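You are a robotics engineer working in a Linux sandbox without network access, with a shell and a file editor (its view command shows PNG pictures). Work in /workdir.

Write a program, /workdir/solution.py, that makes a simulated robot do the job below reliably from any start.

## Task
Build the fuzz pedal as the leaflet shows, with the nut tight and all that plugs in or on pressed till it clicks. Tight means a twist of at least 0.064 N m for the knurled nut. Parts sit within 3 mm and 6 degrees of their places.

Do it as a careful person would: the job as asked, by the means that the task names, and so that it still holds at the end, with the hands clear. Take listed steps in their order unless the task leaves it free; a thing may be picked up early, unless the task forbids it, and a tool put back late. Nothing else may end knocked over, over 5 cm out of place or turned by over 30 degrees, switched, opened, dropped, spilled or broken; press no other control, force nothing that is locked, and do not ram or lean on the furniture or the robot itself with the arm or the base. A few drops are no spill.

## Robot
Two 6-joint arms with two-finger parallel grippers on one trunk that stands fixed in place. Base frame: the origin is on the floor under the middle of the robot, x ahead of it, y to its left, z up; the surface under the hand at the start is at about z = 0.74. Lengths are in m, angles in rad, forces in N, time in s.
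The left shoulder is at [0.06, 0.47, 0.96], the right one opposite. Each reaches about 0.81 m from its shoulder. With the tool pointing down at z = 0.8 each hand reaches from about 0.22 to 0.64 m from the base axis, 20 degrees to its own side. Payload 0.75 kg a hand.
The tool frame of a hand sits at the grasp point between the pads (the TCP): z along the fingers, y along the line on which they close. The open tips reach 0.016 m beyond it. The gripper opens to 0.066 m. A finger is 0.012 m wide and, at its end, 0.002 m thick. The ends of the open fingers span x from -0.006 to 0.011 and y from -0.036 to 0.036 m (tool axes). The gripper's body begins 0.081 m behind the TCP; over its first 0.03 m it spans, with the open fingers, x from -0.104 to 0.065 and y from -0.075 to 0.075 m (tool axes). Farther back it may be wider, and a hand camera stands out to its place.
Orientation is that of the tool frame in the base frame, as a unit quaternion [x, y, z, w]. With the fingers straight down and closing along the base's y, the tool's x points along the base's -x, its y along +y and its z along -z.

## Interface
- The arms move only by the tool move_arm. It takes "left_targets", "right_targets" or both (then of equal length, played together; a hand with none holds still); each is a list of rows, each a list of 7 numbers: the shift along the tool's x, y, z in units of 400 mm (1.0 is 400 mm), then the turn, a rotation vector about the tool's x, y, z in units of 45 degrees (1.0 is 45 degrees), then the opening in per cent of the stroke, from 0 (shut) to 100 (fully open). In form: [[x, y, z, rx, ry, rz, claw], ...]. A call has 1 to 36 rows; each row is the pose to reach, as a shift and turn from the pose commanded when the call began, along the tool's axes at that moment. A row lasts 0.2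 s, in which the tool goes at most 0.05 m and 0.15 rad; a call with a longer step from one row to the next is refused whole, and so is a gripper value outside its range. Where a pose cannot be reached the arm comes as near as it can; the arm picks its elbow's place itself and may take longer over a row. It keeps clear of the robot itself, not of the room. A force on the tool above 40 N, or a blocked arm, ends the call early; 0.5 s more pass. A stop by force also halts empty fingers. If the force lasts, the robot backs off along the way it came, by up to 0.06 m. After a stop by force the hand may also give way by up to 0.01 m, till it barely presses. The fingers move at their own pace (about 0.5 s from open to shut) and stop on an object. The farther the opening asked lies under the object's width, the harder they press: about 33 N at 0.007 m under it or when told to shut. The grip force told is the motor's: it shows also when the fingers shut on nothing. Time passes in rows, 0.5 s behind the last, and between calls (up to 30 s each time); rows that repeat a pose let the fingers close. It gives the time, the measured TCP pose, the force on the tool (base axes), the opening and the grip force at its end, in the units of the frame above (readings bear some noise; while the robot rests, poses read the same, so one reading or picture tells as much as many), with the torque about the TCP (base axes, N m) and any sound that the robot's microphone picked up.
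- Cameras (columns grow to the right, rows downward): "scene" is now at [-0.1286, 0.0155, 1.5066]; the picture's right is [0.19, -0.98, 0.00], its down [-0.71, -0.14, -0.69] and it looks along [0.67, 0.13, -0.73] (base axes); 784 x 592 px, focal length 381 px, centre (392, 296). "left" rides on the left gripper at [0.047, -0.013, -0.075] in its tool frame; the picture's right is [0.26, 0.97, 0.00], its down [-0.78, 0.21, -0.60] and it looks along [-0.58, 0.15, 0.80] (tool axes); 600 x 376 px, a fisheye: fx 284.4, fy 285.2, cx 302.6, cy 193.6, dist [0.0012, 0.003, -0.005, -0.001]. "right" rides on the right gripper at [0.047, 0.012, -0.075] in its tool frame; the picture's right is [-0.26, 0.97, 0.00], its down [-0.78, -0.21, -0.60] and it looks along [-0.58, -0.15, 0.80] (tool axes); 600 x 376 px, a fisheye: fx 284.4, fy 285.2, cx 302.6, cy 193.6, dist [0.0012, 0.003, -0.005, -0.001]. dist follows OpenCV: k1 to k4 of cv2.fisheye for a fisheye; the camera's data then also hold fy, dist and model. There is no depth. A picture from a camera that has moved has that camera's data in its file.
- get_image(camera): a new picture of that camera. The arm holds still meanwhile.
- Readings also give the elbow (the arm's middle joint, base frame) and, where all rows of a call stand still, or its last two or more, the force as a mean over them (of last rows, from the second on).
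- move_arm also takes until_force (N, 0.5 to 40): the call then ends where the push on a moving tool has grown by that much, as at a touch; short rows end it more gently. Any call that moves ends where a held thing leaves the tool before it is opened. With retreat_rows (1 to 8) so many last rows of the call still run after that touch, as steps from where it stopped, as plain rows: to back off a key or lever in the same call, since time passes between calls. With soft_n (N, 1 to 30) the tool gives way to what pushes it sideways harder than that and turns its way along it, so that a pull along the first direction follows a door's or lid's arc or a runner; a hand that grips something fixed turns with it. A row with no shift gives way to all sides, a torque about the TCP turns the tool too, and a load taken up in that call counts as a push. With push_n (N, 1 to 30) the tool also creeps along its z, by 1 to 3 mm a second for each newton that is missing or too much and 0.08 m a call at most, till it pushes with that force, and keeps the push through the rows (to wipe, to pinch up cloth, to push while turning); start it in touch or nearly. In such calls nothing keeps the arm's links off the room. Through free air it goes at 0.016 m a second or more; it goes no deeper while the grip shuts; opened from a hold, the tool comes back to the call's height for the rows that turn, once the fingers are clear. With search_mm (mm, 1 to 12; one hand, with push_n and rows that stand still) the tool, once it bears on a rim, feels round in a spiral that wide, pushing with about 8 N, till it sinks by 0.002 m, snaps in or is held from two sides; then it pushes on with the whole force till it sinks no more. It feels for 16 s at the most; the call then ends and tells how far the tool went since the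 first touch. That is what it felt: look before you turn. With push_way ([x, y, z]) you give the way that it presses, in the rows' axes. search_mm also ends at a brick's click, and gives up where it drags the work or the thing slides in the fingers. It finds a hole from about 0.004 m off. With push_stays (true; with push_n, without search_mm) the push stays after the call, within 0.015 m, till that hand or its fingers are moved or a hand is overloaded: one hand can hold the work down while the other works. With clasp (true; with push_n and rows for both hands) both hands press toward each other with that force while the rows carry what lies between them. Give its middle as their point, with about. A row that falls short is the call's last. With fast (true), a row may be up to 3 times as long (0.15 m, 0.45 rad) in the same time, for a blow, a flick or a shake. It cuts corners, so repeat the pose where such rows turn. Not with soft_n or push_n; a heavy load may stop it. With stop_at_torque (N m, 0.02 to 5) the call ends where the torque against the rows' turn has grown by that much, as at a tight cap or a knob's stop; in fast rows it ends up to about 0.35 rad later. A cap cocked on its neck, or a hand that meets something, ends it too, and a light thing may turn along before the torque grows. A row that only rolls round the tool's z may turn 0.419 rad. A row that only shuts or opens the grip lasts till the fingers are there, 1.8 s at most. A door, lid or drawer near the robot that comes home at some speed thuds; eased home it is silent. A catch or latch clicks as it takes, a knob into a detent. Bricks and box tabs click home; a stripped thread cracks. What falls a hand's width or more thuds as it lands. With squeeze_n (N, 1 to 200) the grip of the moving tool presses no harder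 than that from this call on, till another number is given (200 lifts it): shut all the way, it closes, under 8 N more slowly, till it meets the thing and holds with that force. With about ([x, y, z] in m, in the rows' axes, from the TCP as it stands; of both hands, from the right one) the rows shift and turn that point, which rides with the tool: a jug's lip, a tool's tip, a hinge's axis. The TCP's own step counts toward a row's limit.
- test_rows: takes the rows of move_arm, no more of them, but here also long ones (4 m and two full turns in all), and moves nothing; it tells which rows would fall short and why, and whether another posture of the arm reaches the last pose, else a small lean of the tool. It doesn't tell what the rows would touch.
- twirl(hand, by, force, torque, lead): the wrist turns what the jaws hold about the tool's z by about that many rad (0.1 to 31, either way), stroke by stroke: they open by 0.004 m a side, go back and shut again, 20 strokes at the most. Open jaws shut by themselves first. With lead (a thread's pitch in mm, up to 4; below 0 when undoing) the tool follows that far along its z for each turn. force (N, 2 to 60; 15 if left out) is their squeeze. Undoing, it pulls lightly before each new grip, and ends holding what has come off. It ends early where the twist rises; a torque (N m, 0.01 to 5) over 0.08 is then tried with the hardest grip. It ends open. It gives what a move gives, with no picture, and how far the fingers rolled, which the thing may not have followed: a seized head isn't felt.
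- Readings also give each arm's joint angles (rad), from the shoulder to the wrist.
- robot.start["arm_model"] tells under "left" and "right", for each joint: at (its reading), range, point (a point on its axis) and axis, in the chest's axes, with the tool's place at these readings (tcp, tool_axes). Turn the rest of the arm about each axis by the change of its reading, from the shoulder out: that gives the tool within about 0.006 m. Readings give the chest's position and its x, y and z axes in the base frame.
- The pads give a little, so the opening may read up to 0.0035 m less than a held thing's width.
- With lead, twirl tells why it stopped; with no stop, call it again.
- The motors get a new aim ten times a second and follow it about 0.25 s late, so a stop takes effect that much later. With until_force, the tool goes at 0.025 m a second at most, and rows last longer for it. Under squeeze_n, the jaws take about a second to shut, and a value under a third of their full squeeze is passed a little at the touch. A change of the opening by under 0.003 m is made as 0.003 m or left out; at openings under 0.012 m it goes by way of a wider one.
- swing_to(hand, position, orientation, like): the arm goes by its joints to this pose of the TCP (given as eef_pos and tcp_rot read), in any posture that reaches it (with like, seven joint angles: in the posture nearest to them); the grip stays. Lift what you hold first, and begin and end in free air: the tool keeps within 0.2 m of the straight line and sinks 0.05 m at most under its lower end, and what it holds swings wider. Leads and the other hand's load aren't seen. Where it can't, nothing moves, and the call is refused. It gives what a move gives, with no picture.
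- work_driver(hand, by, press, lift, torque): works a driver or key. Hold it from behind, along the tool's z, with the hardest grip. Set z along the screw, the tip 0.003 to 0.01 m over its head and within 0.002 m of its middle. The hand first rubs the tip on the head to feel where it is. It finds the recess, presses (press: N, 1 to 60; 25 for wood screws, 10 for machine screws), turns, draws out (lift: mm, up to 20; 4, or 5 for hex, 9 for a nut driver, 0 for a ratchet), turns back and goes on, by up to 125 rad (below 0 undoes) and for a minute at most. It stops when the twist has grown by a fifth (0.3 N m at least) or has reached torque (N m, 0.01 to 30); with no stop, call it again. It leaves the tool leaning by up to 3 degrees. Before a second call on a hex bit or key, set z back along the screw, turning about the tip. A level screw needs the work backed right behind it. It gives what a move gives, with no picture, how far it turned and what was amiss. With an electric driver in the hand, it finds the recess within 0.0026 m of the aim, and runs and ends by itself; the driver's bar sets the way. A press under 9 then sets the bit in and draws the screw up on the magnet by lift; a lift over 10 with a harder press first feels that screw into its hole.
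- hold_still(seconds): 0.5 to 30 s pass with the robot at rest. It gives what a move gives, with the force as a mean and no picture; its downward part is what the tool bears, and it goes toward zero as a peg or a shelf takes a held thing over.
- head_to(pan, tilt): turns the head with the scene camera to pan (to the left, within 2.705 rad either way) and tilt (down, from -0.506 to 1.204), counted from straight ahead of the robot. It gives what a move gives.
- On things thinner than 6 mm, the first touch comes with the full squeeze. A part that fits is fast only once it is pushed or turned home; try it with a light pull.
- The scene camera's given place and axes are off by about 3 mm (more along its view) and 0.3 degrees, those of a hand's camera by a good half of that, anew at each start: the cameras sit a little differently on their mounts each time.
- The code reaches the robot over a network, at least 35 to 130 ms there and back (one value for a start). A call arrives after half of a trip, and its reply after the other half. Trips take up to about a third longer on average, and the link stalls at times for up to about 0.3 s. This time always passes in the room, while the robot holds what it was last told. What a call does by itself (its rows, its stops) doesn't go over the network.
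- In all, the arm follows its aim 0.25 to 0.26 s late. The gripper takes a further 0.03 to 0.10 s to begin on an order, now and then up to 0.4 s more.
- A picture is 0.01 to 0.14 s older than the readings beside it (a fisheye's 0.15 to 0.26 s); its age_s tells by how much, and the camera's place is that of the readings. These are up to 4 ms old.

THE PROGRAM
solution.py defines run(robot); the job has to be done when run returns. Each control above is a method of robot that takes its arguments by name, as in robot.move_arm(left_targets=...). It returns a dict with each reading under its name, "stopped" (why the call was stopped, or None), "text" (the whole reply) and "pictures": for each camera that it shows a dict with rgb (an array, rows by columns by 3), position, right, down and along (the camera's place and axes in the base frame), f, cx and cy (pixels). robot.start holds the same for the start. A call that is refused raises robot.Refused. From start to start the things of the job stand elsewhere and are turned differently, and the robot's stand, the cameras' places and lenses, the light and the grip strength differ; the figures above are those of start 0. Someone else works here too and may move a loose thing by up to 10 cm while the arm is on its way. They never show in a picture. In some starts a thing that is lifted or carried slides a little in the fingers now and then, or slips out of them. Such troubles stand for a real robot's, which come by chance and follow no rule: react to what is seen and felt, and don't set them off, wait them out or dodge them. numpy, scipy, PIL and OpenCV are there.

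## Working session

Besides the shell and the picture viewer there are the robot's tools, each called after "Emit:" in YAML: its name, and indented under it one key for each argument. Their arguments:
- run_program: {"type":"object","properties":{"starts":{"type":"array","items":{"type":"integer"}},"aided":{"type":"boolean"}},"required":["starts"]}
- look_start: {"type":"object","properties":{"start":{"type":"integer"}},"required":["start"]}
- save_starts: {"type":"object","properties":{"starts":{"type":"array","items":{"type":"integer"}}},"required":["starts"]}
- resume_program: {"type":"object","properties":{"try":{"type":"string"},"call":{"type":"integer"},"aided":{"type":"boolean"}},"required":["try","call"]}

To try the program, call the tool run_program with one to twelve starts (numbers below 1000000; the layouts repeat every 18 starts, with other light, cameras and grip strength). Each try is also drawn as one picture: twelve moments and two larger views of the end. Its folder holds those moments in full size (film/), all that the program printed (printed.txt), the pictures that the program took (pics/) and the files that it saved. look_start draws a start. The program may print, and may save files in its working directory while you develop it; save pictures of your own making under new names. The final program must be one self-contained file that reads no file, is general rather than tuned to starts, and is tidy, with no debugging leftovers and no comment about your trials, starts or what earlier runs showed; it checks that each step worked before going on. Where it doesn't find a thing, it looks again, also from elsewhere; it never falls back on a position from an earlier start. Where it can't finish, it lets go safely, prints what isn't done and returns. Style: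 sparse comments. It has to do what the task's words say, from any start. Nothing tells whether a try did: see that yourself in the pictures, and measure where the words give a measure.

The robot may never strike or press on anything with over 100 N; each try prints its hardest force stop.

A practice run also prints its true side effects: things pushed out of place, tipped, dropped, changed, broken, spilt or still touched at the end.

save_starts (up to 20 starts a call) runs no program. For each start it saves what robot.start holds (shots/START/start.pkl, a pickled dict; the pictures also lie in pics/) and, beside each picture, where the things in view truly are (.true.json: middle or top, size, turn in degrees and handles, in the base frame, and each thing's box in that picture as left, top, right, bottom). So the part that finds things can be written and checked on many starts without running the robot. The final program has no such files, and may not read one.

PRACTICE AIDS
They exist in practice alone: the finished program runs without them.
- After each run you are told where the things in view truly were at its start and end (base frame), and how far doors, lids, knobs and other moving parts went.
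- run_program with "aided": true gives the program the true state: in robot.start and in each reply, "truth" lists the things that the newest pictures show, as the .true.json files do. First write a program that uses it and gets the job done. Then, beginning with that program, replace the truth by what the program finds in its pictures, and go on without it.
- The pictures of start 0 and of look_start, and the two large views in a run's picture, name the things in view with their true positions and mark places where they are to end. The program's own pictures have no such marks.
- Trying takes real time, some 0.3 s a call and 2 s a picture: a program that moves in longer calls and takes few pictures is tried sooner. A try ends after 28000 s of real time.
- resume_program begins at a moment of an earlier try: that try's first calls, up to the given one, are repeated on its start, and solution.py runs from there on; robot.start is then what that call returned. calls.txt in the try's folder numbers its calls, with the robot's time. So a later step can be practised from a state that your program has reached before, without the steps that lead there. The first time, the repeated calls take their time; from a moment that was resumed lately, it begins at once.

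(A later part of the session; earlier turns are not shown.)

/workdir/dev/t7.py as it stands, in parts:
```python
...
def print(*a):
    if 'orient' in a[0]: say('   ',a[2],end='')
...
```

```bash
cd /workdir; ls -la --time-style=full-iso runs/064_start126 | grep -v " im0" | head -20; cat runs/064_start126/printed.txt | tail -20; cat runs/064_start126/log.txt | tail; tail -3 runs/064_start126/calls.txt; python3 dev/sm.py 064 2>&1 | cut -c1-520
```

```text
total 1784
drwxr-xr-x   4 agent agent    4096 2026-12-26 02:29:50.115202490 +0000 .
drwxr-xr-x 186 agent agent    4096 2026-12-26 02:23:46.435185104 +0000 ..
-rw-r--r--   1 agent agent    1133 1970-01-01 00:00:00.000000000 +0000 calls.txt
-rw-r--r--   1 agent agent   67301 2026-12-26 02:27:33.243195946 +0000 ck59.pkl
drwxr-xr-x   2 agent agent    4096 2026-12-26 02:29:49.487202460 +0000 film
-rw-r--r--   1 agent agent 1243352 1970-01-01 00:00:00.000000000 +0000 film.png
-rw-r--r--   1 agent agent   10921 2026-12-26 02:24:24.694178269 +0000 log.pkl
-rw-r--r--   1 agent agent     475 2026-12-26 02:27:33.243195946 +0000 log.txt
drwxr-xr-x   2 agent agent    4096 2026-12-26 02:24:25.550557945 +0000 pics
-rw-r--r--   1 agent agent       0 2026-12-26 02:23:25.320264365 +0000 printed.txt
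-rw-r--r--   1 agent agent  133920 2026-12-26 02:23:25.028846741 +0000 solution.py
{'cover': 0.75, 'board': 0.64, 'base': 0.66, 'battery': 0.56, 'cap': 0.73, 'red knob': 0.74, 'red pot': 0.71, 'blue knob': 0.81, 'blue pot': 0.73, 'yellow knob': 0.75, 'yellow pot': 0.61, 'switch': 0.51, 'transistor 1': 0.73, 'transistor 2': 0.67, 'washer': 0.75, 'white jack': 0.67, 'black jack': 0.77, 'nut': 0.58}
      orient washer [0.23 0.59 0.23 0.59]
      orient white jack [ 0.04 -0.04]
      orient black jack [-0.04 -0.  ]
== checkpoint 59 survey t=97.2 real=248
57 94.3 s get_image
58 97.2 s move_arm
59 97.2 s get_image
064_start126 
064_start127 pre:? | battery:[battery is not where it was] ?TEs | board:T [stopped in row 7 (right hand): held ] ?TEEs | tr1:TpTEs | tr2:TpTpTEs | wjack:TpTEs | bpot:TpTpTEs | ypot:TpTpTEs | rpot:TpTEsPs! | switch:TpTEs | cover:TEE | washer:TE | nut:TE(chk 0.27)PsPsPsP!s! 6.0 0.2,0.22,0.16,0.2 | yknob:TEEfs
064_start128 pre:Tp | battery:TE [battery does not go home] p?TEs | tr1:TpTEs | tr2:TpTpTEs | bpot:TpTEs | ypot:TpTEs | rpot:TpTEs | switch:TpTpTEs | cover:TE | washer:TE | nut:TEPsPsPsP!s! 6.0 0.08,0.18,0.14,0.14,0.2 | cap:TpTEE!s! | bknob:@4@3 | yknob:TpTEs | rknob:TpTEs
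064_start129 pre:Tp | tr1:TpTEs | tr2:TpTEs | bpot:TpTEs | ypot:TpTpTEs | rpot:TpTEs | switch:TpTpTEs | cover:TE | washer:TEk | nut:TEPsPsPsPs! 5.99 0.22,0.17,0.2,0.2 | cap:P!s! | bknob:TEEfPss | rknob:TEEs
064_start130 pre:Tp | battery:TpTEs | board:TESEs | tr1:TpTE [transistor 1 does not go home] p?TEs | tr2:TpTEs | bpot:TpTpTEs | ypot:TpTEs | rpot:TpTEs | switch:TpTpTEs | cover:TEE | washer:TEkkkkkkkkkkP [washer does not go home] p?!s!TEEEE | nut:TEkkkkkkkkkkSSE(chk 0.11)(chk 0.15) [nut is not in fingers] (chk 0.11)*(chk 0.13)*(chk 0.1)*(chk 0.1)*(chk 0.11)*(chk 0.08)*(chk 0.1)*(chk 0.11)*(chk 0.14)*(chk 0.12)*(chk 0.1)*(chk 0.14)*(chk 0.13)* [Not done: tightening the nut keeps failing. Still to do: fit the cap, ]
064_start131 pre:Tp | board:TEEs | tr1:TpTEs | tr2:TpTpTEs | bpot:TpTpTEs | ypot:TpTEs | rpot:TpTEs | switch:TpTEs | cover:TpT [stopped in row 7 (left hand): held t] ?TSEE | washer:TE | nut:TEP!s! 5.99 0.15,0.14,0.13,0.18,0.17 | cap:TEEs | bknob:TEPss | yknob:TEEs | rknob:TpTEs
064_start132 pre:TpTp | battery:TpTEs | board:TEEs | tr1:TpTpTEs | tr2:[transistor 2 is not where it was] ?TpTpTEs | bpot:TpTEs | ypot:TpTpTEs | rpot:TpTpTEs | switch:TpTpTEs | cover:TpTSSEE | washer:TEE | nut:TpTEPsPsPsP!s! 5.25 0.09,0.04,0.07,0.06,0.12 | cap:TpTEs | bknob:TEEfPss | yknob:TEEs | rknob:TpTEs
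064_start133 pre:Tp | battery:TpTEEs | board:TEEs | tr1:TpTpTEs | tr2:TpTpTEs | wjack:TpTEs | bpot:TpTpTEs | ypot:TpTEs | rpot:TpTpTE [red pot does not go home] p?TE*p?TEs | switch:TpTEs | cover:TE | washer:TE | nut:TEPsPsPsP!s! 6.0 0.02,0.12,0.2,0.14,0.16 | bknob:TpTEs | yknob:TpTEs | rknob:TpTEs
064_start134 pre:Tp | tr1:TpTEs | tr2:TpTEs | bjack:TpTEs | bpot:TpTEs | ypot:TpTpTEs | rpot:TpTEs | switch:TpTEs | cover:TE | washer:TEk | nut:TEPsPsPsP!s! 6.0 0.13,0.17,0.13,0.2,0.16 | bknob:TEEfs | yknob:TpTEs
064_start135 pre:Tp | battery:Tp [battery is not where it was] ?TEEs | tr1:TpTEs | tr2:TpTEs | bjack:TSEs | bpot:TpTEs | ypot:TpTEs | rpot:TpTpTEs | switch:TpTpTEs | cover:TE | washer:TE | nut:TEP!s! 5.99 0.1,0.13,0.15,0.16 | rknob:TEEfs
064_start136 pre:T [stopped in row 5 (right hand): held ] ?Tp | tr1:TpTEs | tr2:TpTEs | bjack:TpTpTpT [black jack is not in fingers] ?TEs | wjack:[white jack is not where it was] ?TEs | bpot:TpTpTEs | ypot:TpTpTEs | rpot:TpTpTEs | switch:TpTpTEs | cover:TEEE | washer:TE | nut:TEPsPsPsP!s! 5.99 0.11,0.15,0.16,0.2,0.21 | rknob:TEEfs
064_start137 pre:[base is not where it was] ?Tp | tr1:TpTEs | tr2:TpTEs | bjack:TpTEs | bpot:TpTEs | ypot:TpTpTEs | rpot:TpTpTEs | switch:TpTpTEs | cover:TpTEE | washer:TEPkk!s! | nut:TpTEPsP!s! 6.0 0.14,0.15,0.15,0.17,0.18 | cap:TpTEEfs | yknob:TpTEs | rknob:TEEfPss
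```

```bash
cd /workdir; awk '/===== washer/,0' runs/064_start130/log.txt | cut -c1-200 | head -150
```

```text
===== washer
  note 133 locate washer score 0.82 d [ 0.16 -0.81  0.01] [0. 0. 0.]
straddle [0.28 0.43 1.02]
take right washer miss [-0.41  0.2   2.15] tilt 7
gap 0.0207 0.022 32.8 miss [-0.41  0.2   2.15]
  note 134 inspect True washer score 0.39 d [-0.13 -0.11 -0.06] [ 0.06 -0.39 -0.16]
      unmoved 0.41 0.41
  note 135 inspect True washer score 0.41 d [0.04 0.01 0.01] [ 0.06 -0.04  0.  ]
  note 136 sight base score 0.69 d [0.93 2.09 0.74] [ 0.44 -0.06 -0.01]
      load on pedal [ 2.13  1.09 32.36  0.37 -0.12  0.37]
      unmoved 0.51 0.52
  note 137 inspect True washer score 0.51 d [0.06 0.04 0.01] [-0.01 -0.1   0.  ]
  note 138 sight base score 0.71 d [-0.78 -0.85 -0.39] [-0.18  0.32 -0.1 ]
      load on pedal [-2.01  1.02 26.35  0.1   0.32  0.04]
ABOVE [ 0.08  0.39 22.27]
ENTER 14.2 [-0.61 -0.35 14.9 ] [-0.5 -0.1  1.3]
ENTER 10.4 [-0.76  0.42 12.08] [0.8 0.7 1.8]
ENTER 6.6 [ 0.26 -0.93  7.18] [-1.4 -1.7  1.1]
ENTER 2.8 [1.09 0.18 6.27] [-4.2 -6.   2.8]
PECK [-0.62  0.89  6.84]
PECK [ 0.5  -0.12  6.57]
PECK [ 0.34 -0.05  6.79]
PECK [-0.51  0.61  6.59]
PECK [-0.16  0.44  6.49]
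PECK [ 0.06 -1.12  6.64]
PECK [-0.42  0.51  6.58]
PECK [0.2  0.03 6.46]
PECK [ 0.17 -0.24  6.78]
PECK [-0.2   1.24  6.66]
   [634 move_arm] heard: pop
Trouble with fitting the washer: the washer does not go home
      unmoved 0.49 0.5
  note 139 inspect True washer score 0.49 d [0.08 0.03 0.01] [ 0.07 -0.13 -0.02]
put [-1.38 -2.32 -0.31] [-5.5 -2.8  1.8] tilt 6
let go 0.0318 0.0
  note 140 search washer score 0.68 d [ 1.06  1.83 -6.76] [0. 0. 0.]
     up [0.   0.04 1.  ] False
  note 141 search washer score 0.68 d [ 0.97  1.8  -6.64] [0. 0. 0.]
     up [-0.01 -0.05  1.  ] False
      orient washer [0.21 0.32 0.21 0.32]
  note 142 sight base score 0.54 d [-3.15  0.06 -0.09] [ 0.34 -0.35  0.14]
PUSH switch 8 [0.53 0.26 0.93] [ 0.3  1.5 12.4]
   [654 move_arm] heard: snap
PUSH switch 14 [ 0.19  0.08 -0.14] [-0.1  1.2 18.1]
  note 143 locate washer score 0.79 d [-0.21 -0.33  0.02] [0. 0. 0.]
straddle [-0.2   0.29 -0.  ]
take right washer miss [-0.29 -0.17  0.18] tilt 7
gap 0.0207 0.022 32.9 miss [-0.29 -0.17  0.18]
  note 144 inspect True washer score 0.40 d [-0.   -0.19 -0.05] [-0.15 -0.15  0.14]
      unmoved 0.43 0.43
  note 145 inspect True washer score 0.43 d [-0.    0.04 -0.02] [-0.11 -0.15  0.  ]
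  note 146 sight base score 0.54 d [ 1.65 -2.49  0.33] [-0.3   0.15 -0.19]
      load on pedal [ 5.86 -2.43 28.72  0.   -0.56  0.39]
      unmoved 0.46 0.46
  note 147 inspect True washer score 0.46 d [ 0.01 -0.01 -0.02] [-0.2  -0.16  0.03]
  note 148 sight base score 0.57 d [-0.14 -0.44 -0.41] [ 0.19 -0.06 -0.04]
      load on pedal [-3.9   1.13 30.    0.19  0.27 -0.06]
ABOVE [ 0.45  0.16 21.47]
ENTER 14.2 [ 0.84  1.23 17.52] [-0.2 -0.7  4.7]
      unmoved 0.44 0.44
  note 149 inspect True washer score 0.44 d [ 0.01  0.01 -0.02] [-0.19 -0.18  0.01]
  note 150 sight base score 0.56 d [ 1.56 -2.27  0.37] [-0.07  0.05  0.13]
      load on pedal [-0.2  -2.75 34.07  0.05  0.29 -0.17]
      unmoved 0.46 0.47
  note 151 inspect True washer score 0.46 d [ 0.03  0.   -0.02] [-0.22 -0.18 -0.01]
  note 152 sight base score 0.58 d [ 1.26 -2.29 -0.22] [-0.1  -0.17 -0.1 ]
      load on pedal [ 0.11 -2.88 27.09 -0.12 -0.09 -0.06]
ABOVE [-0.1   0.46 20.23]
ENTER 14.2 [-0.53  1.43 17.25] [-1.5 -2.2  5.6]
      unmoved 0.37 0.37
  note 153 inspect True washer score 0.37 d [-0.01  0.02 -0.02] [-0.15 -0.08  0.01]
  note 154 sight base score 0.56 d [0.41 0.39 0.42] [0.21 0.13 0.15]
      load on pedal [ 1.54  1.32 32.85  0.2   0.02  0.18]
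      unmoved 0.39 0.39
  note 155 inspect True washer score 0.39 d [ 0.02 -0.03 -0.02] [-0.2  -0.17 -0.  ]
  note 156 sight base score 0.58 d [-0.41 -0.41 -0.68] [-0.28 -0.16 -0.16]
      load on pedal [-0.82 -2.52 29.21 -0.88 -0.01  0.09]
ABOVE [ 0.63  0.09 21.85]
ENTER 14.2 [ 0.59  0.98 17.7 ] [-1.8 -3.1  4.4]
      unmoved 0.42 0.41
  note 157 inspect True washer score 0.42 d [ 0.03 -0.03 -0.01] [-0.18 -0.18 -0.  ]
  note 158 sight base score 0.57 d [0.22 0.34 0.43] [0.18 0.18 0.07]
      load on pedal [ 1.28  0.14 33.08  0.58  0.23  0.31]
      unmoved 0.42 0.43
  note 159 inspect True washer score 0.42 d [ 0.04 -0.05 -0.02] [-0.23 -0.2   0.  ]
  note 160 sight base score 0.56 d [ 0.08 -1.33 -0.2 ] [-0.16 -0.04  0.03]
      load on pedal [-1.39 -1.76 29.16 -0.22  0.41  0.24]
ABOVE [-0.14 -0.16 19.38]
ENTER 14.2 [ 0.25 -0.24 16.35] [-2.2 -2.8  4.5]
ENTER 10.4 [2.03 0.76 9.88] [0.9 0.5 1.3]
ENTER 6.6 [1.9  0.75 7.05] [1.4 0.  1.6]
ENTER 2.8 [0.43 0.51 2.9 ] [ 0.7 -2.   3.6]
ENTER -1.0 [0.27 0.93 2.09] [ 0.1 -1.7  5.4]
let go 0.0318 0.0
  note 161 sight base score 0.61 d [-0.45  0.8  -0.21] [0.05 0.07 0.04]
  note 162 check washer score 0.53 d [1.1  0.21 3.91] [ 0.6   0.27 -1.07]
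== checkpoint 713 washer t=1286.3 real=1289
===== nut
  note 163 locate nut score 0.66 d [0.54 0.92 0.06] [0. 0. 0.]
straddle [-0.02  0.82  0.24]
take right nut miss [-1.01 -0.64  0.49] tilt 0
gap 0.0192 0.0206 33.0 miss [-1.01 -0.64  0.49]
  note 164 inspect True nut score 0.61 d [-0.84 -0.13 -0.07] [-0.05  0.13  0.31]
      unmoved 0.32 0.32
   slid? 0.32 0.34 [ 0.61  0.2  -0.97 -0.47  0.68  0.73]
  note 165 inspect True nut score 0.32 d [ 0.03 -0.   -0.01] [-0.02  0.01  0.02]
  note 166 sight base score 0.42 d [0.03 0.15 0.26] [-0.1   0.24  0.07]
      load on pedal [ 5.    2.55 16.57  0.54 -0.77  0.32]
      unmoved 0.27 0.27
   slid? 0.27 0.3 [ 0.72  0.11 -0.97 -0.07  1.31  0.3 ]
  note 167 inspect True nut score 0.27 d [ 0.01 -0.02 -0.01] [-0.05  0.02  0.02]
  note 168 sight base score 0.53 d [-0.03 -0.12 -0.28] [ 0.14  0.24 -0.03]
      load on pedal [-2.35 -2.89 21.27 -0.12  0.47 -0.11]
AGAIN [ 1.37 -0.86 12.23]
      unmoved 0.27 0.27
   slid? 0.27 0.3 [ 0.66  0.1  -0.92  0.09  1.1   0.26]
  note 169 inspect True nut score 0.27 d [ 0.03 -0.01 -0.01] [-0.05  0.05  0.02]
  note 170 sight base score 0.50 d [ 0.04  0.16 -0.6 ] [-0.   -0.04  0.07]
      load on pedal [ 0.03 -1.22 24.98 -0.04  0.22  0.15]
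      unmoved 0.28 0.28
   slid? 0.28 0.31 [ 0.65  0.15 -1.   -0.14  0.74 -1.23]
  note 171 inspect True nut score 0.28 d [ 0.02  0.01 -0.01] [-0.02 -0.01 -0.  ]
  note 172 sight base score 0.48 d [-0.31  0.    0.81] [-0.24 -0.04 -0.06]
      load on pedal [-0.54  3.16 15.94 -0.35 -0.27 -0.43]
ABOVE [-0.51 -0.71 10.73]
ENTER 6.0 [ 0.27 -0.28  8.64] [-2.2 -4.4  6.1]
ENTER 2.5 [1.2  0.78 8.07] [ 0.1 -0.8  9. ]
PECK [-0.2   1.46  7.79]
PECK [0.8  0.53 7.78]
PECK [1.77 1.42 7.23]
PECK [-0.85  2.28  7.35]
PECK [1.56 1.16 7.04]
PECK [1.54 0.25 6.96]
PECK [0.5  3.01 7.24]
PECK [-0.59  1.11  7.07]
PECK [1.27 2.05 6.64]
PECK [-0.13  1.3   6.85]
      unmoved 0.19 0.21
   slid? 0.19 0.35 [ -1.12  -0.33  -0.63   1.47 -16.46   1.06]
  note 173 inspect False nut score 0.35 d [-1.12 -0.33 -0.63] [  1.47 -16.46   1.06]
SLID
      unmoved 0.52 0.52
  note 174 inspect True nut score 0.52 d [-0.09 -0.12 -0.06] [-0.03 -0.14 -0.02]
      unmoved 0.17 0.17
   slid? 0.17 0.35 [ -1.95  -0.47   0.7    2.59 -18.65   0.94]
  note 175 inspect False nut score 0.35 d [-1.95 -0.47  0.7 ] [  2.59 -18.65   0.94]
SLID
      unmoved 0.52 0.52
  note 176 inspect True nut score 0.52 d [-0.02 -0.05 -0.02] [ 0.  -0.2 -0. ]
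      unmoved 0.15 0.18
```

```bash
cd /workdir; free -m; cat /sys/fs/cgroup/memory.max /sys/fs/cgroup/memory.peak /sys/fs/cgroup/memory.events 2>&1; dmesg 2>&1 | tail -5; python3 - <<'EOF'
import glob,os
for r in ('059','061','062','064'):
    row=[]
    for d in sorted(glob.glob(f'runs/{r}_start*')):
        ts=sorted(os.path.getmtime(f) for f in glob.glob(d+'/pics/*.png'))
        gaps=[b-a for a,b in zip(ts,ts[1:])]
        g=sorted(gaps)[::-1]
        row.append(f"{d[14:]}:{g[0]:.0f}/{g[1]:.0f}")
    print(r,' '.join(row))
EOF
ls runs/064_start126/pics | tail -3; ls -d runs/*start14; 
```

```text
               total        used        free      shared  buff/cache   available
Mem:            3984         425        2677          13        1170        3558
Swap:              0           0           0
cat: /sys/fs/cgroup/memory.max: No such file or directory
cat: /sys/fs/cgroup/memory.peak: No such file or directory
cat: /sys/fs/cgroup/memory.events: No such file or directory
bash: line 438: dmesg: command not found
059 72:0/0 73:0/0 74:0/0 75:0/0 76:0/0 77:0/0 78:0/0 79:0/0 80:0/0 81:0/0 82:0/0 83:0/0
061 84:0/0 85:0/0 86:0/0 87:0/0 88:0/0 89:0/0 90:0/0 91:0/0 92:0/0 93:0/0 94:0/0 95:0/0
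062 100:0/0 119:0/0 120:0/0 121:0/0 122:0/0 123:0/0 124:0/0 125:0/0 96:0/0 97:0/0 98:0/0 99:0/0
064 126:0/0 127:0/0 128:0/0 129:0/0 130:0/0 131:0/0 132:0/0 133:0/0 134:0/0 135:0/0 136:0/0 137:0/0
071_right.png
073_right.json
073_right.png
runs/021_start14
runs/024_start14
runs/025_start14
runs/026_start14
runs/027_start14
runs/028_start14
runs/029_start14
runs/030_start14
runs/031_start14
runs/032_start14
runs/033_start14
runs/034_start14
runs/035_start14
runs/036_start14
runs/037_start14
runs/038_start14
runs/039_start14
runs/040_start14
runs/041_start14
runs/042_start14
runs/043_start14
runs/044_start14
runs/045_start14
runs/046_start14
runs/047_start14
```

```bash
cd /workdir && ls && ls src dev && wc -l src/*.py && cat src/a_geom.py src/b_model.py src/c_parts.py
```

```text
__pycache__
cache
dev
pics
runs
shots
solution.py
src
src_bak1
src_bak2
src_bak3
src_bak4
src_bak5
src_bak6
src_bak7
src_bak8
src_old1
start0
dev:
L.py
L2.py
at.py
ba.py
bl.npy
bl.py
bl2.py
bm.py
build.sh
cal.py
cal0.pkl
cal1.pkl
cal2.py
cam.py
cover.py
d1.py
d2.py
d3.py
d4.py
d5.py
d6.py
dbg1.py
dbg2.py
e1.py
e2.py
e3.py
e4.py
e5.py
e6.py
e7.py
exp1.py
film.py
final.py
fing.py
fr.py
fr2.py
full.py
h2.py
h3.py
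h4.py
harness.py
heights.py
ident.py
jk.py
k.py
kin.py
kn.py
lay.py
lg.sh
lib.py
mkbench.py
n2.py
notes.py
nutlib.py
p1.py
par.sh
pics.py
pl.py
pm.py
pops.py
ptr.py
q.py
q2.py
raw.py
rect.py
rs.sh
sag.py
shape.py
sk.py
sm.py
sol_048.py
st.py
st2.py
stf.py
sub.py
t1.py
t10.py
t11.py
t2.py
t3.py
t4.py
t5.py
t6.py
t7.py
t8.py
t9.py
tplan.py
tr.py
ts.py
ts2.py
tsurvey.py
x1.py
x10.py
x11.py
x12.py
x2.py
x3.py
x4.py
x5.py
x6.py
x7.py
x8.py
x9.py
xlib.py
yw.py
yw2.py
zoom.py

src:
a_geom.py
b_model.py
c_parts.py
d_vision.py
e_fit.py
f_arm.py
g_find.py
h_plan.py
i_moves.py
j_job.py
   107 src/a_geom.py
   175 src/b_model.py
   185 src/c_parts.py
   198 src/d_vision.py
    97 src/e_fit.py
   250 src/f_arm.py
   415 src/g_find.py
   112 src/h_plan.py
   298 src/i_moves.py
   688 src/j_job.py
  2525 total
"""Builds the fuzz pedal with two arms, steering by models of the parts fitted to the camera pictures."""
import copy
import itertools
import re
from contextlib import contextmanager, suppress
from functools import cache, cached_property
from math import atan2, cos, hypot, pi, sin
from operator import itemgetter

import cv2
import numpy as np
from scipy import ndimage
from scipy.spatial import ConvexHull
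from scipy.spatial.transform import Rotation

MM = 1e-3
DEG = pi / 180
TABLE = 0.74
UP = np.array([0.0, 0.0, 1.0])
HANDS = ("left", "right")
SCORE = itemgetter(0)


# ---------------------------------------------------------------- geometry

def unit(v):
    v = np.asarray(v, float)
    return v / (np.linalg.norm(v, axis=-1, keepdims=True) + 1e-12)


def rot(v):
    return cv2.Rodrigues(np.array(v, float))[0]


def rotvec(R):
    return Rotation.from_matrix(R).as_rotvec()


def rot_x(a):
    return np.array([[1, 0, 0], [0, cos(a), -sin(a)], [0, sin(a), cos(a)]])


def rot_y(a):
    return np.array([[cos(a), 0, sin(a)], [0, 1, 0], [-sin(a), 0, cos(a)]])


def rot_z(a):
    return np.array([[cos(a), -sin(a), 0], [sin(a), cos(a), 0], [0, 0, 1]])


def pose(p=(0, 0, 0), R=np.eye(3)):
    T = np.eye(4)
    T[:3, :3], T[:3, 3] = R, p
    return T


def inv(T):
    return pose(-T[:3, :3].T @ T[:3, 3], T[:3, :3].T)


def apply(T, points):
    return np.asarray(points) @ T[:3, :3].T + T[:3, 3]


def nudge(T, d):
    """T shifted by d[:3] and turned by d[3:] about its own origin, in the parent's axes."""
    return pose(T[:3, 3] + d[:3], rot(d[3:]) @ T[:3, :3])


def offset(T, ref):
    """The nudge that takes ref to T."""
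    return np.r_[T[:3, 3] - ref[:3, 3], rotvec(T[:3, :3] @ ref[:3, :3].T)]


def raised(T, dz):
    return nudge(T, np.array([0, 0, dz, 0, 0, 0]))


def withdrawn(T, distance):
    """A tool pose moved upward in the plane of its pads."""
    return nudge(T, np.r_[unit(UP - T[:3, 1] * T[2, 1]) * distance, 0, 0, 0])


def grid(*axes):
    return np.stack(np.meshgrid(*axes), -1).reshape(-1, len(axes))


def heading(v):
    return np.arctan2(v[1], v[0])


def wrap(a):
    return (a + pi) % (2 * pi) - pi


def ramp(x, low, high):
    return np.clip((x - low) / (high - low), 0, 1)


def angle_between(a, b):
    return np.arccos(np.clip(unit(a) @ unit(b), -1, 1))


def uprighting(v):
    """The least turn that makes v point up."""
    return rot(unit(np.cross(v, UP)) * angle_between(v, UP))


# ---------------------------------------------------------------- solid models (mm)

PALETTE = {
    "table": (130, 130, 130), "finger": (28, 26, 24), "black": (38, 38, 40), "white": (200, 197, 188),
    "steel": (140, 138, 136), "plate": (120, 118, 116), "hole": (60, 60, 60), "red": (160, 42, 36),
    "yellow": (180, 140, 35), "blue": (47, 73, 155), "purple": (95, 55, 135), "green": (35, 140, 60),
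    "board": (45, 100, 58), "gold": (165, 125, 55), "brass": (160, 115, 35), "orange": (205, 100, 40),
    "teal": (32, 85, 122), "cream": (175, 165, 140), "wood": (165, 125, 80), "gap": (110, 110, 110)}
COLOURS = list(PALETTE)


class Prism:
    """A convex solid between two polygons; trust weighs its outline in fits."""

    def __init__(self, low, high, colour, trust=1.0, creases=False, rounding=0.0):
        n = len(low)
        self.colour, self.trust, self.creases, self.rounding = colour, trust, creases, rounding * MM
        self.points = np.vstack([low, high]) * MM
        faces = [[i, (i + 1) % n, (i + 1) % n + n, i + n] for i in range(n)] + [range(n), range(n, 2 * n)]
        self.centre = self.points.mean(0)
        self.radius = np.linalg.norm(self.points - self.centre, axis=1).max()
        planes = []
        for face in faces:
            ring = self.points[list(face)]
            middle = ring.mean(0)
            normal = unit(np.cross(ring - middle, np.roll(ring, -1, 0) - middle).sum(0) / MM ** 2)
            normal *= np.sign(normal @ (middle - self.centre))
            planes.append([*normal, normal @ middle])
        self.planes = np.array(planes)
        self.edges = np.array([e for i in range(n) for e in (
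            (i, (i + 1) % n, i, n), (i + n, (i + 1) % n + n, i, n + 1), (i, i + n, i, (i - 1) % n))])

    def moved(self, T):
        low, high = np.split(apply(T, self.points) / MM, 2)
        return Prism(low, high, self.colour, self.trust, self.creases, self.rounding / MM)


def box(x, y, z0, z1, wx, wy, colour, **kw):
    ring = np.array([[-1, -1], [1, -1], [1, 1], [-1, 1]]) * [wx / 2, wy / 2] + [x, y]
    return Prism(np.c_[ring, [z0] * 4], np.c_[ring, [z1] * 4], colour, **kw)


def disc(x, y, z0, z1, width, colour, top=None, sides=20, turn=np.eye(3), **kw):
    a = np.arange(sides) * 2 * pi / sides
    ring = np.c_[np.cos(a), np.sin(a)] / (1 + np.cos(pi / sides))
    return Prism(np.c_[ring * width + [x, y], [z0] * sides] @ turn.T,
                 np.c_[ring * (top or width) + [x, y], [z1] * sides] @ turn.T, colour, **kw)


def frame(x, y, z0, z1, wx, wy, wall, rim, colour):
    """Four walls that narrow on the inside from wall to rim."""
    def side(k, width, z):
        a, b = (wy / 2, wx / 2) if k % 2 else (wx / 2, wy / 2)
        return np.array([[a, -b, z], [a, b, z], [a - width, b - width, z], [a - width, width - b, z]]) @ rot_z(k * pi / 2).T + [x, y, 0]

    return [Prism(side(k, wall, z0), side(k, rim, z1), colour) for k in range(4)]


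class Model:
    """A set of prisms, packed for ray casting and for sampling its edges."""

    def __init__(self, prisms):
        self.prisms = prisms
        first = np.cumsum([0] + [len(p.points) for p in prisms])
        self.points = np.vstack([p.points for p in prisms])
        self.edges = np.vstack([p.edges[:, :2] + k for p, k in zip(prisms, first)])
        self.normals = np.vstack([p.planes[p.edges[:, 2:], :3] for p in prisms])
        self.owner = np.concatenate([[i] * len(p.edges) for i, p in enumerate(prisms)])
        most = max(len(p.planes) for p in prisms)
        self.planes = np.array([np.resize(p.planes, (most, 4)) for p in prisms])
        self.centres = np.array([p.centre for p in prisms])
        self.radii = np.array([p.radius for p in prisms])
        self.colours = np.array([COLOURS.index(p.colour) for p in prisms])
        self.trust = np.array([p.trust for p in prisms])
        self.creases = np.array([p.creases for p in prisms])
        self.rounding = np.array([p.rounding for p in prisms])
        self.low, self.high = self.points.min(0), self.points.max(0)
        self.centre = (self.low + self.high) / 2
        self.radius = np.linalg.norm(self.points - self.centre, axis=1).max()
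        self.large = self.radius > 0.04

    @cached_property
    def lattice(self):
        """Points that fill the model's bounding box."""
        axes = [np.linspace(a, b, int((b - a) / 0.012) + 2) for a, b in zip(self.low, self.high)]
        return grid(*axes)

    @cached_property
    def aspects(self):
        """For directions all round, the points that show from there on an even grid, and their colours (-1: none)."""
        k = np.arange(120) + 0.5
        ways = unit(np.c_[np.cos(2.4 * k), np.sin(2.4 * k), np.tan(np.arcsin(k / 60 - 1))])
        steps = np.linspace(-1, 1, 34 if self.large else 20) * self.radius
        seen = []
        for way in ways:
            eye, across = self.centre + way, np.linalg.svd(way[None])[2][1:]
            rays = unit(grid(steps, steps) @ across - way)
            depth, prism = self.cast(eye, rays)
            seen.append(np.c_[eye + rays * np.minimum(depth, 2)[:, None], self.colours[prism]][prism >= 0])
        most = max(len(points) for points in seen)
        seen = np.array([np.r_[points, np.full((most - len(points), 4), -1)] for points in seen])
        return ways, seen[..., :3], seen[..., 3].astype(int)

    def cast(self, origin, rays):
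        """Depth and prism index (-1: none) of each ray's first hit."""
        depth, index = np.full(len(rays), np.inf), np.full(len(rays), -1)
        to = self.centres - origin
        ray, k = np.nonzero((to ** 2).sum(1) - np.maximum(rays @ to.T, 0) ** 2 < self.radii ** 2)
        if len(ray):
            gap = (self.planes[..., 3] - self.planes[..., :3] @ origin)[k]
            slope = np.einsum("nkj,nj->nk", self.planes[k, :, :3], rays[ray])
            t = gap / np.where(slope == 0, 1e-12, slope)
            enter, leave = np.where(slope < 0, t, 0).max(1), np.where(slope >= 0, t, np.inf).min(1)
            hit = np.nonzero(enter < leave)[0]
            hit = hit[np.argsort(-enter[hit])]
            depth[ray[hit]], index[ray[hit]] = enter[hit], k[hit]
        return depth, index

    def distance(self, points):
        """How far each point lies outside the model; never more than it truly does."""
        return (np.einsum("kfj,nj->nkf", self.planes[..., :3], points) - self.planes[..., 3]).max(2).min(1)


class Placed:
    def shift(self, step):
        self.T = nudge(self.T, step)


class Body(Placed):
    """A model at a pose; it is perched if it lies or leans on other things, vouched if a search has just found it there."""

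    perched = vouched = False

    def __init__(self, name, model, T):
        self.name, self.model, self.T, self.traced = name, model, T, None

    @property
    def centre(self):
        return apply(self.T, self.model.centre)

    def at(self, T):
        return Body(self.name, self.model, T)

    @property
    def points(self):
        return apply(self.T, self.model.points)

    def gap_to(self, points):
        """How far points lie beside what it covers of the table."""
        if self.traced is not self.T:
            self.traced, self.sides = self.T, ConvexHull(self.points[:, :2]).equations
        return (points[..., :2] @ self.sides[:, :2].T + self.sides[:, 2]).max(-1)

    def distance(self, points):
        return self.model.distance(apply(inv(self.T), points))

    def top_over(self, point):
        """The highest point of the body straight over a point in it."""
        return point + UP * (0.1 - cast([self], point + 0.1 * UP, -UP[None])[0][0])


def cast(bodies, origin, rays):
    """Depth, body index and prism index of each ray's first hit."""
    depth, which, prism = np.full(len(rays), np.inf), np.full(len(rays), -1), np.full(len(rays), -1)
    for i, body in enumerate(bodies):
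        to = body.centre - origin
        near = np.nonzero(to @ to - np.maximum(rays @ to, 0) ** 2 < body.model.radius ** 2)[0]
        if len(near):
            d, k = body.model.cast(apply(inv(body.T), origin), rays[near] @ body.T[:3, :3])
            nearer = d < depth[near]
            near = near[nearer]
            depth[near], which[near], prism[near] = d[nearer], i, k[nearer]
    return depth, which, prism



# ---------------------------------------------------------------- the kit (mm; +y is the pedal's knob end)

SOLID = dict(creases=True, rounding=0.4)
BOARD_Y, BOARD_Z, COVER_Z = 15.5, 14.0, 5.0
SOCKETS = {"red pot": (-13.5, 38.5, 20.8, 20.8), "yellow pot": (13.5, 38.5, 20.8, 20.8),
           "blue pot": (0, 14.5, 20.8, 20.8), "white jack": (-14.5, -9.5, 22.8, 19.8),
           "black jack": (14.5, -9.5, 22.8, 19.8), "switch": (0, -37.5, 21.8, 21.8),
           "transistor 1": (-18.5, -37.5, 14.8, 14.8), "transistor 2": (18.5, -37.5, 14.8, 14.8)}
COVER_HOLES = [(-13.5, 54, 8), (13.5, 54, 8), (0, 30, 8), (0, -22, 12.5)]
UPRIGHT, UPSIDE_DOWN = np.eye(3), rot_x(pi)


class Hold:
    """Where fingers may pinch a part: along one of its axes or any way round (None), tips by depths under centre.

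    play is by how many degrees the part may sit askew between them.
    """

    def __init__(self, centre, axis, width, depths, merit=0.0, play=1.0):
        self.centre, self.axis, self.width = np.array(centre) * MM, axis, width * MM
        self.depths, self.merit, self.play = np.array(depths) * MM, merit, play


class Part:
    """A kind of part: its model, its holds, its place on the base, and the ways it can lie on the table.

    area is that of its key colour in mm2; turns counts its equivalent turns about its axis (0: round);
    it is let go drop mm over its place, and meets what takes it entry mm over that.
    """

    def __init__(self, prisms, key, area, holds, place=(0, 0, 0), entry=0.0, yaw=0.0, turns=1, rests=(UPRIGHT,),
                 drop=0.0, clicks=True):
        self.model, self.key, self.area, self.holds, self.turns, self.rests = Model(prisms), key, area, holds, turns, rests
        self.place, self.entry, self.drop, self.clicks = pose(np.array(place) * MM, rot_z(yaw)), entry * MM, drop * MM, clicks


def base_prisms():
    posts = [(s * 20, y) for s in (-1, 1) for y in (61.1, 30, -30.2)] + [(0, 6), (0, -22)]
    return ([box(0, 0, 0, 4.7, 60, 146, "plate", trust=0), box(0, 0, 4.7, COVER_Z, 60, 146, "steel", trust=0.4),
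             box(0, 0, COVER_Z, 8, 53.8, 140.2, "plate", trust=0.3)] +
            frame(0, -54.8, 8, 12.4, 52.6, 30.5, 1.8, 1.5, "black") +
            [disc(y, -x, 8, BOARD_Z, 7.2, "brass", sides=6, turn=rot_z(pi / 2)) for x, y in posts] +
            [disc(s * 20, 30, BOARD_Z, 19.6, 3.9, "brass", top=3.4, sides=8) for s in (-1, 1)] +
            [box(25.1, -54.8 + s * 6.4, 8, 20, 0.8, 5.8, "brass", trust=0.5) for s in (-1, 1)])


def board_prisms():
    colours = {"switch": "purple", "transistor": "gold"}
    prisms = [box(0, 0, 0, 2, 52, 105, "board")]
    for name, (x, y, wx, wy) in SOCKETS.items():
        prisms += frame(x, y, 2, 5.8, wx, wy, 2.25, 1.5, colours.get(name.split()[0], name.split()[0]))
    return prisms + [disc(s * 20, 14.5, 2, 2.05, 4.8, "hole", sides=10, trust=0.5) for s in (-1, 1)]


def cover_prisms():
    return [box(0, 0, 0, 30, 60, 146, "orange", **SOLID)] + [disc(x, y, 30, 30.05, w, "hole") for x, y, w in COVER_HOLES]


def make_kit():
    def socket(name, z=BOARD_Z + 2):
        return SOCKETS[name][0], SOCKETS[name][1] + BOARD_Y, z

    def ring(z0, z1, width, colour, **kw):
        return [disc(0, 0, z0, z1, width, colour, **kw)] + [disc(0, 0, z, z + 0.02, 12.5, "gap") for z in (z1, z0 - 0.02)]

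    def square(z, width, depths, **kw):
        return [Hold((0, 0, z), axis, width, depths, **kw) for axis in (0, 1)]

    def lengthwise(length, depth):
        return [Hold((0, 0, length / 2), 2, length, [depth, depth - 2.5], -1)]

    on_side, on_face = rot_y(pi / 2), (rot_x(pi / 2), rot_x(-pi / 2))
    kit = {
        "base": Part(base_prisms(), "brass", 40,
                     [Hold((0, -3, 3.5), 0, 60, [2.5]), Hold((0, -8, 11), 1, 35.8, [2], -0.3)]),
        "battery": Part([box(-4.85, 0, 0, 17, 35.3, 26, "teal", **SOLID), box(17.65, 0, 0, 17, 9.7, 26, "cream", **SOLID),
                         box(17.5, 0, -0.05, 0.1, 9.6, 25.6, "teal", trust=0)] +
                        [box(24, s * 6.4, 5.5, 11.5, 3, 6, "steel", trust=0) for s in (-1, 1)], "teal", 900,
                        [Hold((0, 0, 11), 1, 26, [5.5, 3]), Hold((1.5, 0, 8.5), 0, 48, [3], -1)],
                        (-1.5, -54.8, 8), 4.4, rests=(UPRIGHT, *on_face, UPSIDE_DOWN)),
        "board": Part(board_prisms(), "board", 3000,
                      [Hold((0, y, 1), 0, 52, [3.5], -abs(y) / 30) for y in (0, 14, -9)] + [Hold((0, -7, 3), 0, 52, [2], -1.5)],
                      (0, BOARD_Y, BOARD_Z), 6),
        "switch": Part([box(0, 0, 0, 15, 17, 17, "purple", **SOLID), disc(0, 0, 15, 28.5, 11.6, "steel", trust=0.3),
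                        disc(0, 0, 28.5, 34.5, 7, "steel", trust=0, sides=8), disc(0, 0, 34.5, 41, 9.4, "steel", trust=0.3)],
                       "purple", 380, square(8.5, 17, [5.5, 3.5, 1.5]) + lengthwise(41, 4), socket("switch"), 3.8, turns=4,
                       rests=(rot_y(98 * DEG), UPRIGHT)),
        "cover": Part(cover_prisms(), "orange", 9000,
                      [Hold((0, y, 22), 0, 60, [8], -abs(y) / 40) for y in (0, -20, 20)] +
                      [Hold((0, 0, 15), 0, 60, [5], -0.6), Hold((0, 0, 15), 2, 30, [-18], -1)],
                      (0, 0, COVER_Z), 26, rests=(UPRIGHT, on_side), clicks=False),
        "washer": Part(ring(0, 1.6, 22, "white"), "white", 240,
                       [Hold((0, 0, 0.8), None, 22, [depth], merit) for depth, merit in ((4, 0), (0.3, -3))],
                       socket("switch", COVER_Z + 30), 18, turns=0, drop=4.5, clicks=False),
        "nut": Part(ring(0, 8, 20.6, "black"), "black", 280, [Hold((0, 0, 4.5), None, 20.6, [3])],
                    socket("switch", COVER_Z + 33), 9.5, turns=0, rests=(UPRIGHT, on_side), drop=9.5, clicks=False),
        "cap": Part([disc(0, 0, 0, 10.6, 21, "green"), disc(0, 0, 10.6, 12.1, 21, "green", top=18.8, creases=True)],
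                    "green", 380, [Hold((0, 0, 7), None, 21, [4])], socket("switch", 51), 6, turns=0, rests=(UPRIGHT, on_side))}
    for name in ("transistor 1", "transistor 2"):
        kit[name] = Part([box(0, 0, 0, 5.6, 10, 10, "gold", **SOLID), disc(0, 0, 5.6, 14, 8.8, "brass", sides=16, rounding=0.6)],
                         "gold", 150, square(5.5, 10, [4, 3]) + square(9.2, 8.8, [2], merit=-1.5, play=6) + lengthwise(14, 3),
                         socket(name), 3.8, turns=4, rests=(rot_y(93 * DEG), UPRIGHT, UPSIDE_DOWN))
    for colour, yaw in (("white", pi), ("black", 0)):
        kit[f"{colour} jack"] = Part(
            [box(0, 0, 0, 15, 18, 15, colour, **SOLID), disc(-7.5, 0, 9, 12.2, 7.6, "steel", turn=on_side, sides=10, trust=0.3),
             disc(-7.5, 0, 12.2, 12.25, 7, "hole", turn=on_side, sides=10, trust=0.3)],
            colour, 320, [Hold((0, 0, 8), 1, 15, [5, 3, 1]), Hold((1.6, 0, 8), 0, 21.2, [5], -1)], socket(f"{colour} jack"), 3.8, yaw,
            rests=(UPRIGHT, rot_y(-pi / 2)))
    for colour in ("blue", "yellow", "red"):
        kit[f"{colour} pot"] = Part(
            [box(0, 0, 0, 14, 16, 16, colour, **SOLID), disc(0, 0, 14, 20, 7.2, "steel", sides=12, trust=0.3),
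             disc(0, 0, 20, 34, 6.2, "steel", sides=12, trust=0.3)],
            colour, 340, square(8, 16, [5, 3, 1]) + lengthwise(34, 5), socket(f"{colour} pot"), 3.8, turns=4,
            rests=(on_side, UPRIGHT))
        kit[f"{colour} knob"] = Part(
            [disc(0, 0, 0, 15.2, 18.6, colour, top=16.9), disc(0, 0, 15.2, 16, 16.9, colour, top=15.4)],
            colour, 340, [Hold((0, 0, 9), None, 18.2, [7, 5, 3])], socket(f"{colour} pot", 37), 13, rests=(UPRIGHT, rot_y(93 * DEG)))
    return kit


KIT = make_kit()
ORDER = ["battery", "board", "transistor 1", "transistor 2", "black jack", "white jack", "blue pot", "yellow pot", "red pot",
         "switch", "cover", "washer", "nut", "cap", "blue knob", "yellow knob", "red knob"]
STANDS = {"washer": Model([box(0, 0, -13, -10, 36, 36, "wood", trust=0.5), box(0, 0, -10, 0, 8, 28, "wood", creases=True)]),
          "board": Model([box(0, 0, -13, -10, 48, 113, "wood", trust=0.3)] +
                         [box(0, s * 38, -10, 0, 30, 8, "wood", trust=0.3, creases=True) for s in (-1, 1)])}
ON_STAND = {name: Part(KIT[name].model.prisms + stand.prisms, KIT[name].key, KIT[name].area, [], turns=KIT[name].turns or 2)
            for name, stand in STANDS.items()}


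class Mark:
    """What tells apart poses that share an outline: points of the part, and how they stand out in View.look.

    The poses are count turns about its axis, also turned over if a height is given; the points may lie depth inside it.
    """

    def __init__(self, points, measure, count, height=None, depth=1.5):
        self.points, self.measure, self.depth = np.array(points) * MM, measure, depth * MM
        sides = [pose()] + ([pose([0, 0, height * MM], UPSIDE_DOWN)] if height else [])
        self.poses = [side @ pose(R=rot_z(2 * pi * k / count)) for side in sides for k in range(count)]


def pale(look):
    return -np.hypot(look[:, 0], look[:, 1])


def dappled(look):
    return np.linalg.norm(np.diff(look[:, :3], axis=0), axis=1)


def contrast_over(least):
    return lambda look: np.abs(np.diff(look[:, 2])) - least


MARKS = {"knob": Mark(grid([0], np.linspace(2.5, 6.5, 9), [16]), pale, 120),
         "jack": Mark(grid([12], np.linspace(-5, 5, 15), [11]), contrast_over(0.055), 2),
         "washer": Mark(np.vstack([grid([-4, 4], np.linspace(-13, 13, 14), [-2, -5, -8]), grid([-3, 0, 3], [-14, 14], [-2, -5, -8])]),
                        lambda look: -look[:, 2], 4)}
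ALIKE = {"jack": (0, 90, 180, 270), "nut": (0, 180), "washer": (0, 180)}
SPOKES = [rot_z(k * pi / 4)[:, 0] * r for k in range(8) for r in (1, 7)]
UNDERSIDES = {"knob": Mark(SPOKES, contrast_over(0.25), 1, 16), "cap": Mark(SPOKES, contrast_over(0.25), 1, 12.1),
              "cover": Mark([[x, y, 29] + spoke * w / 8.5 for x, y, w in COVER_HOLES for spoke in SPOKES] +
                            [[x, 6, 18.5] + spoke[::-1] for x in (-30, 30) for spoke in SPOKES * 3],
                            dappled, 2, 30, np.repeat([60, 1.5], [4 * len(SPOKES), 6 * len(SPOKES)]))}


def finger_model(s):
    def section(x0, x1, y0, y1, z):
        return np.array([[x0, s * y0, z], [x1, s * y0, z], [x1, s * y1, z], [x0, s * y1, z]])

    a = np.arange(12) * pi / 6
    knuckle = np.c_[19.5 + 10 * np.cos(a), 0 * a, -53 + 10 * np.sin(a)]
    return Model([Prism(section(-1.7, 8.2, -0.1, 1.45, 16.6), section(-23, 20.2, 5.8, 28, -43.5), "finger"),
                  Prism(knuckle + [0, s * 6, 0], knuckle + [0, s * 25, 0], "finger", trust=0),
                  box(3, s * 17, -90, -43, 46, 22, "finger", trust=0)])


FINGERS = {s: finger_model(s) for s in (-1, 1)}
FINGERTIP = np.array([3.25, 0, 16.6]) * MM


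def fingers(gap):
    return [Body(f"finger {s}", model, pose([0, s * gap / 2, 0])) for s, model in FINGERS.items()]
```

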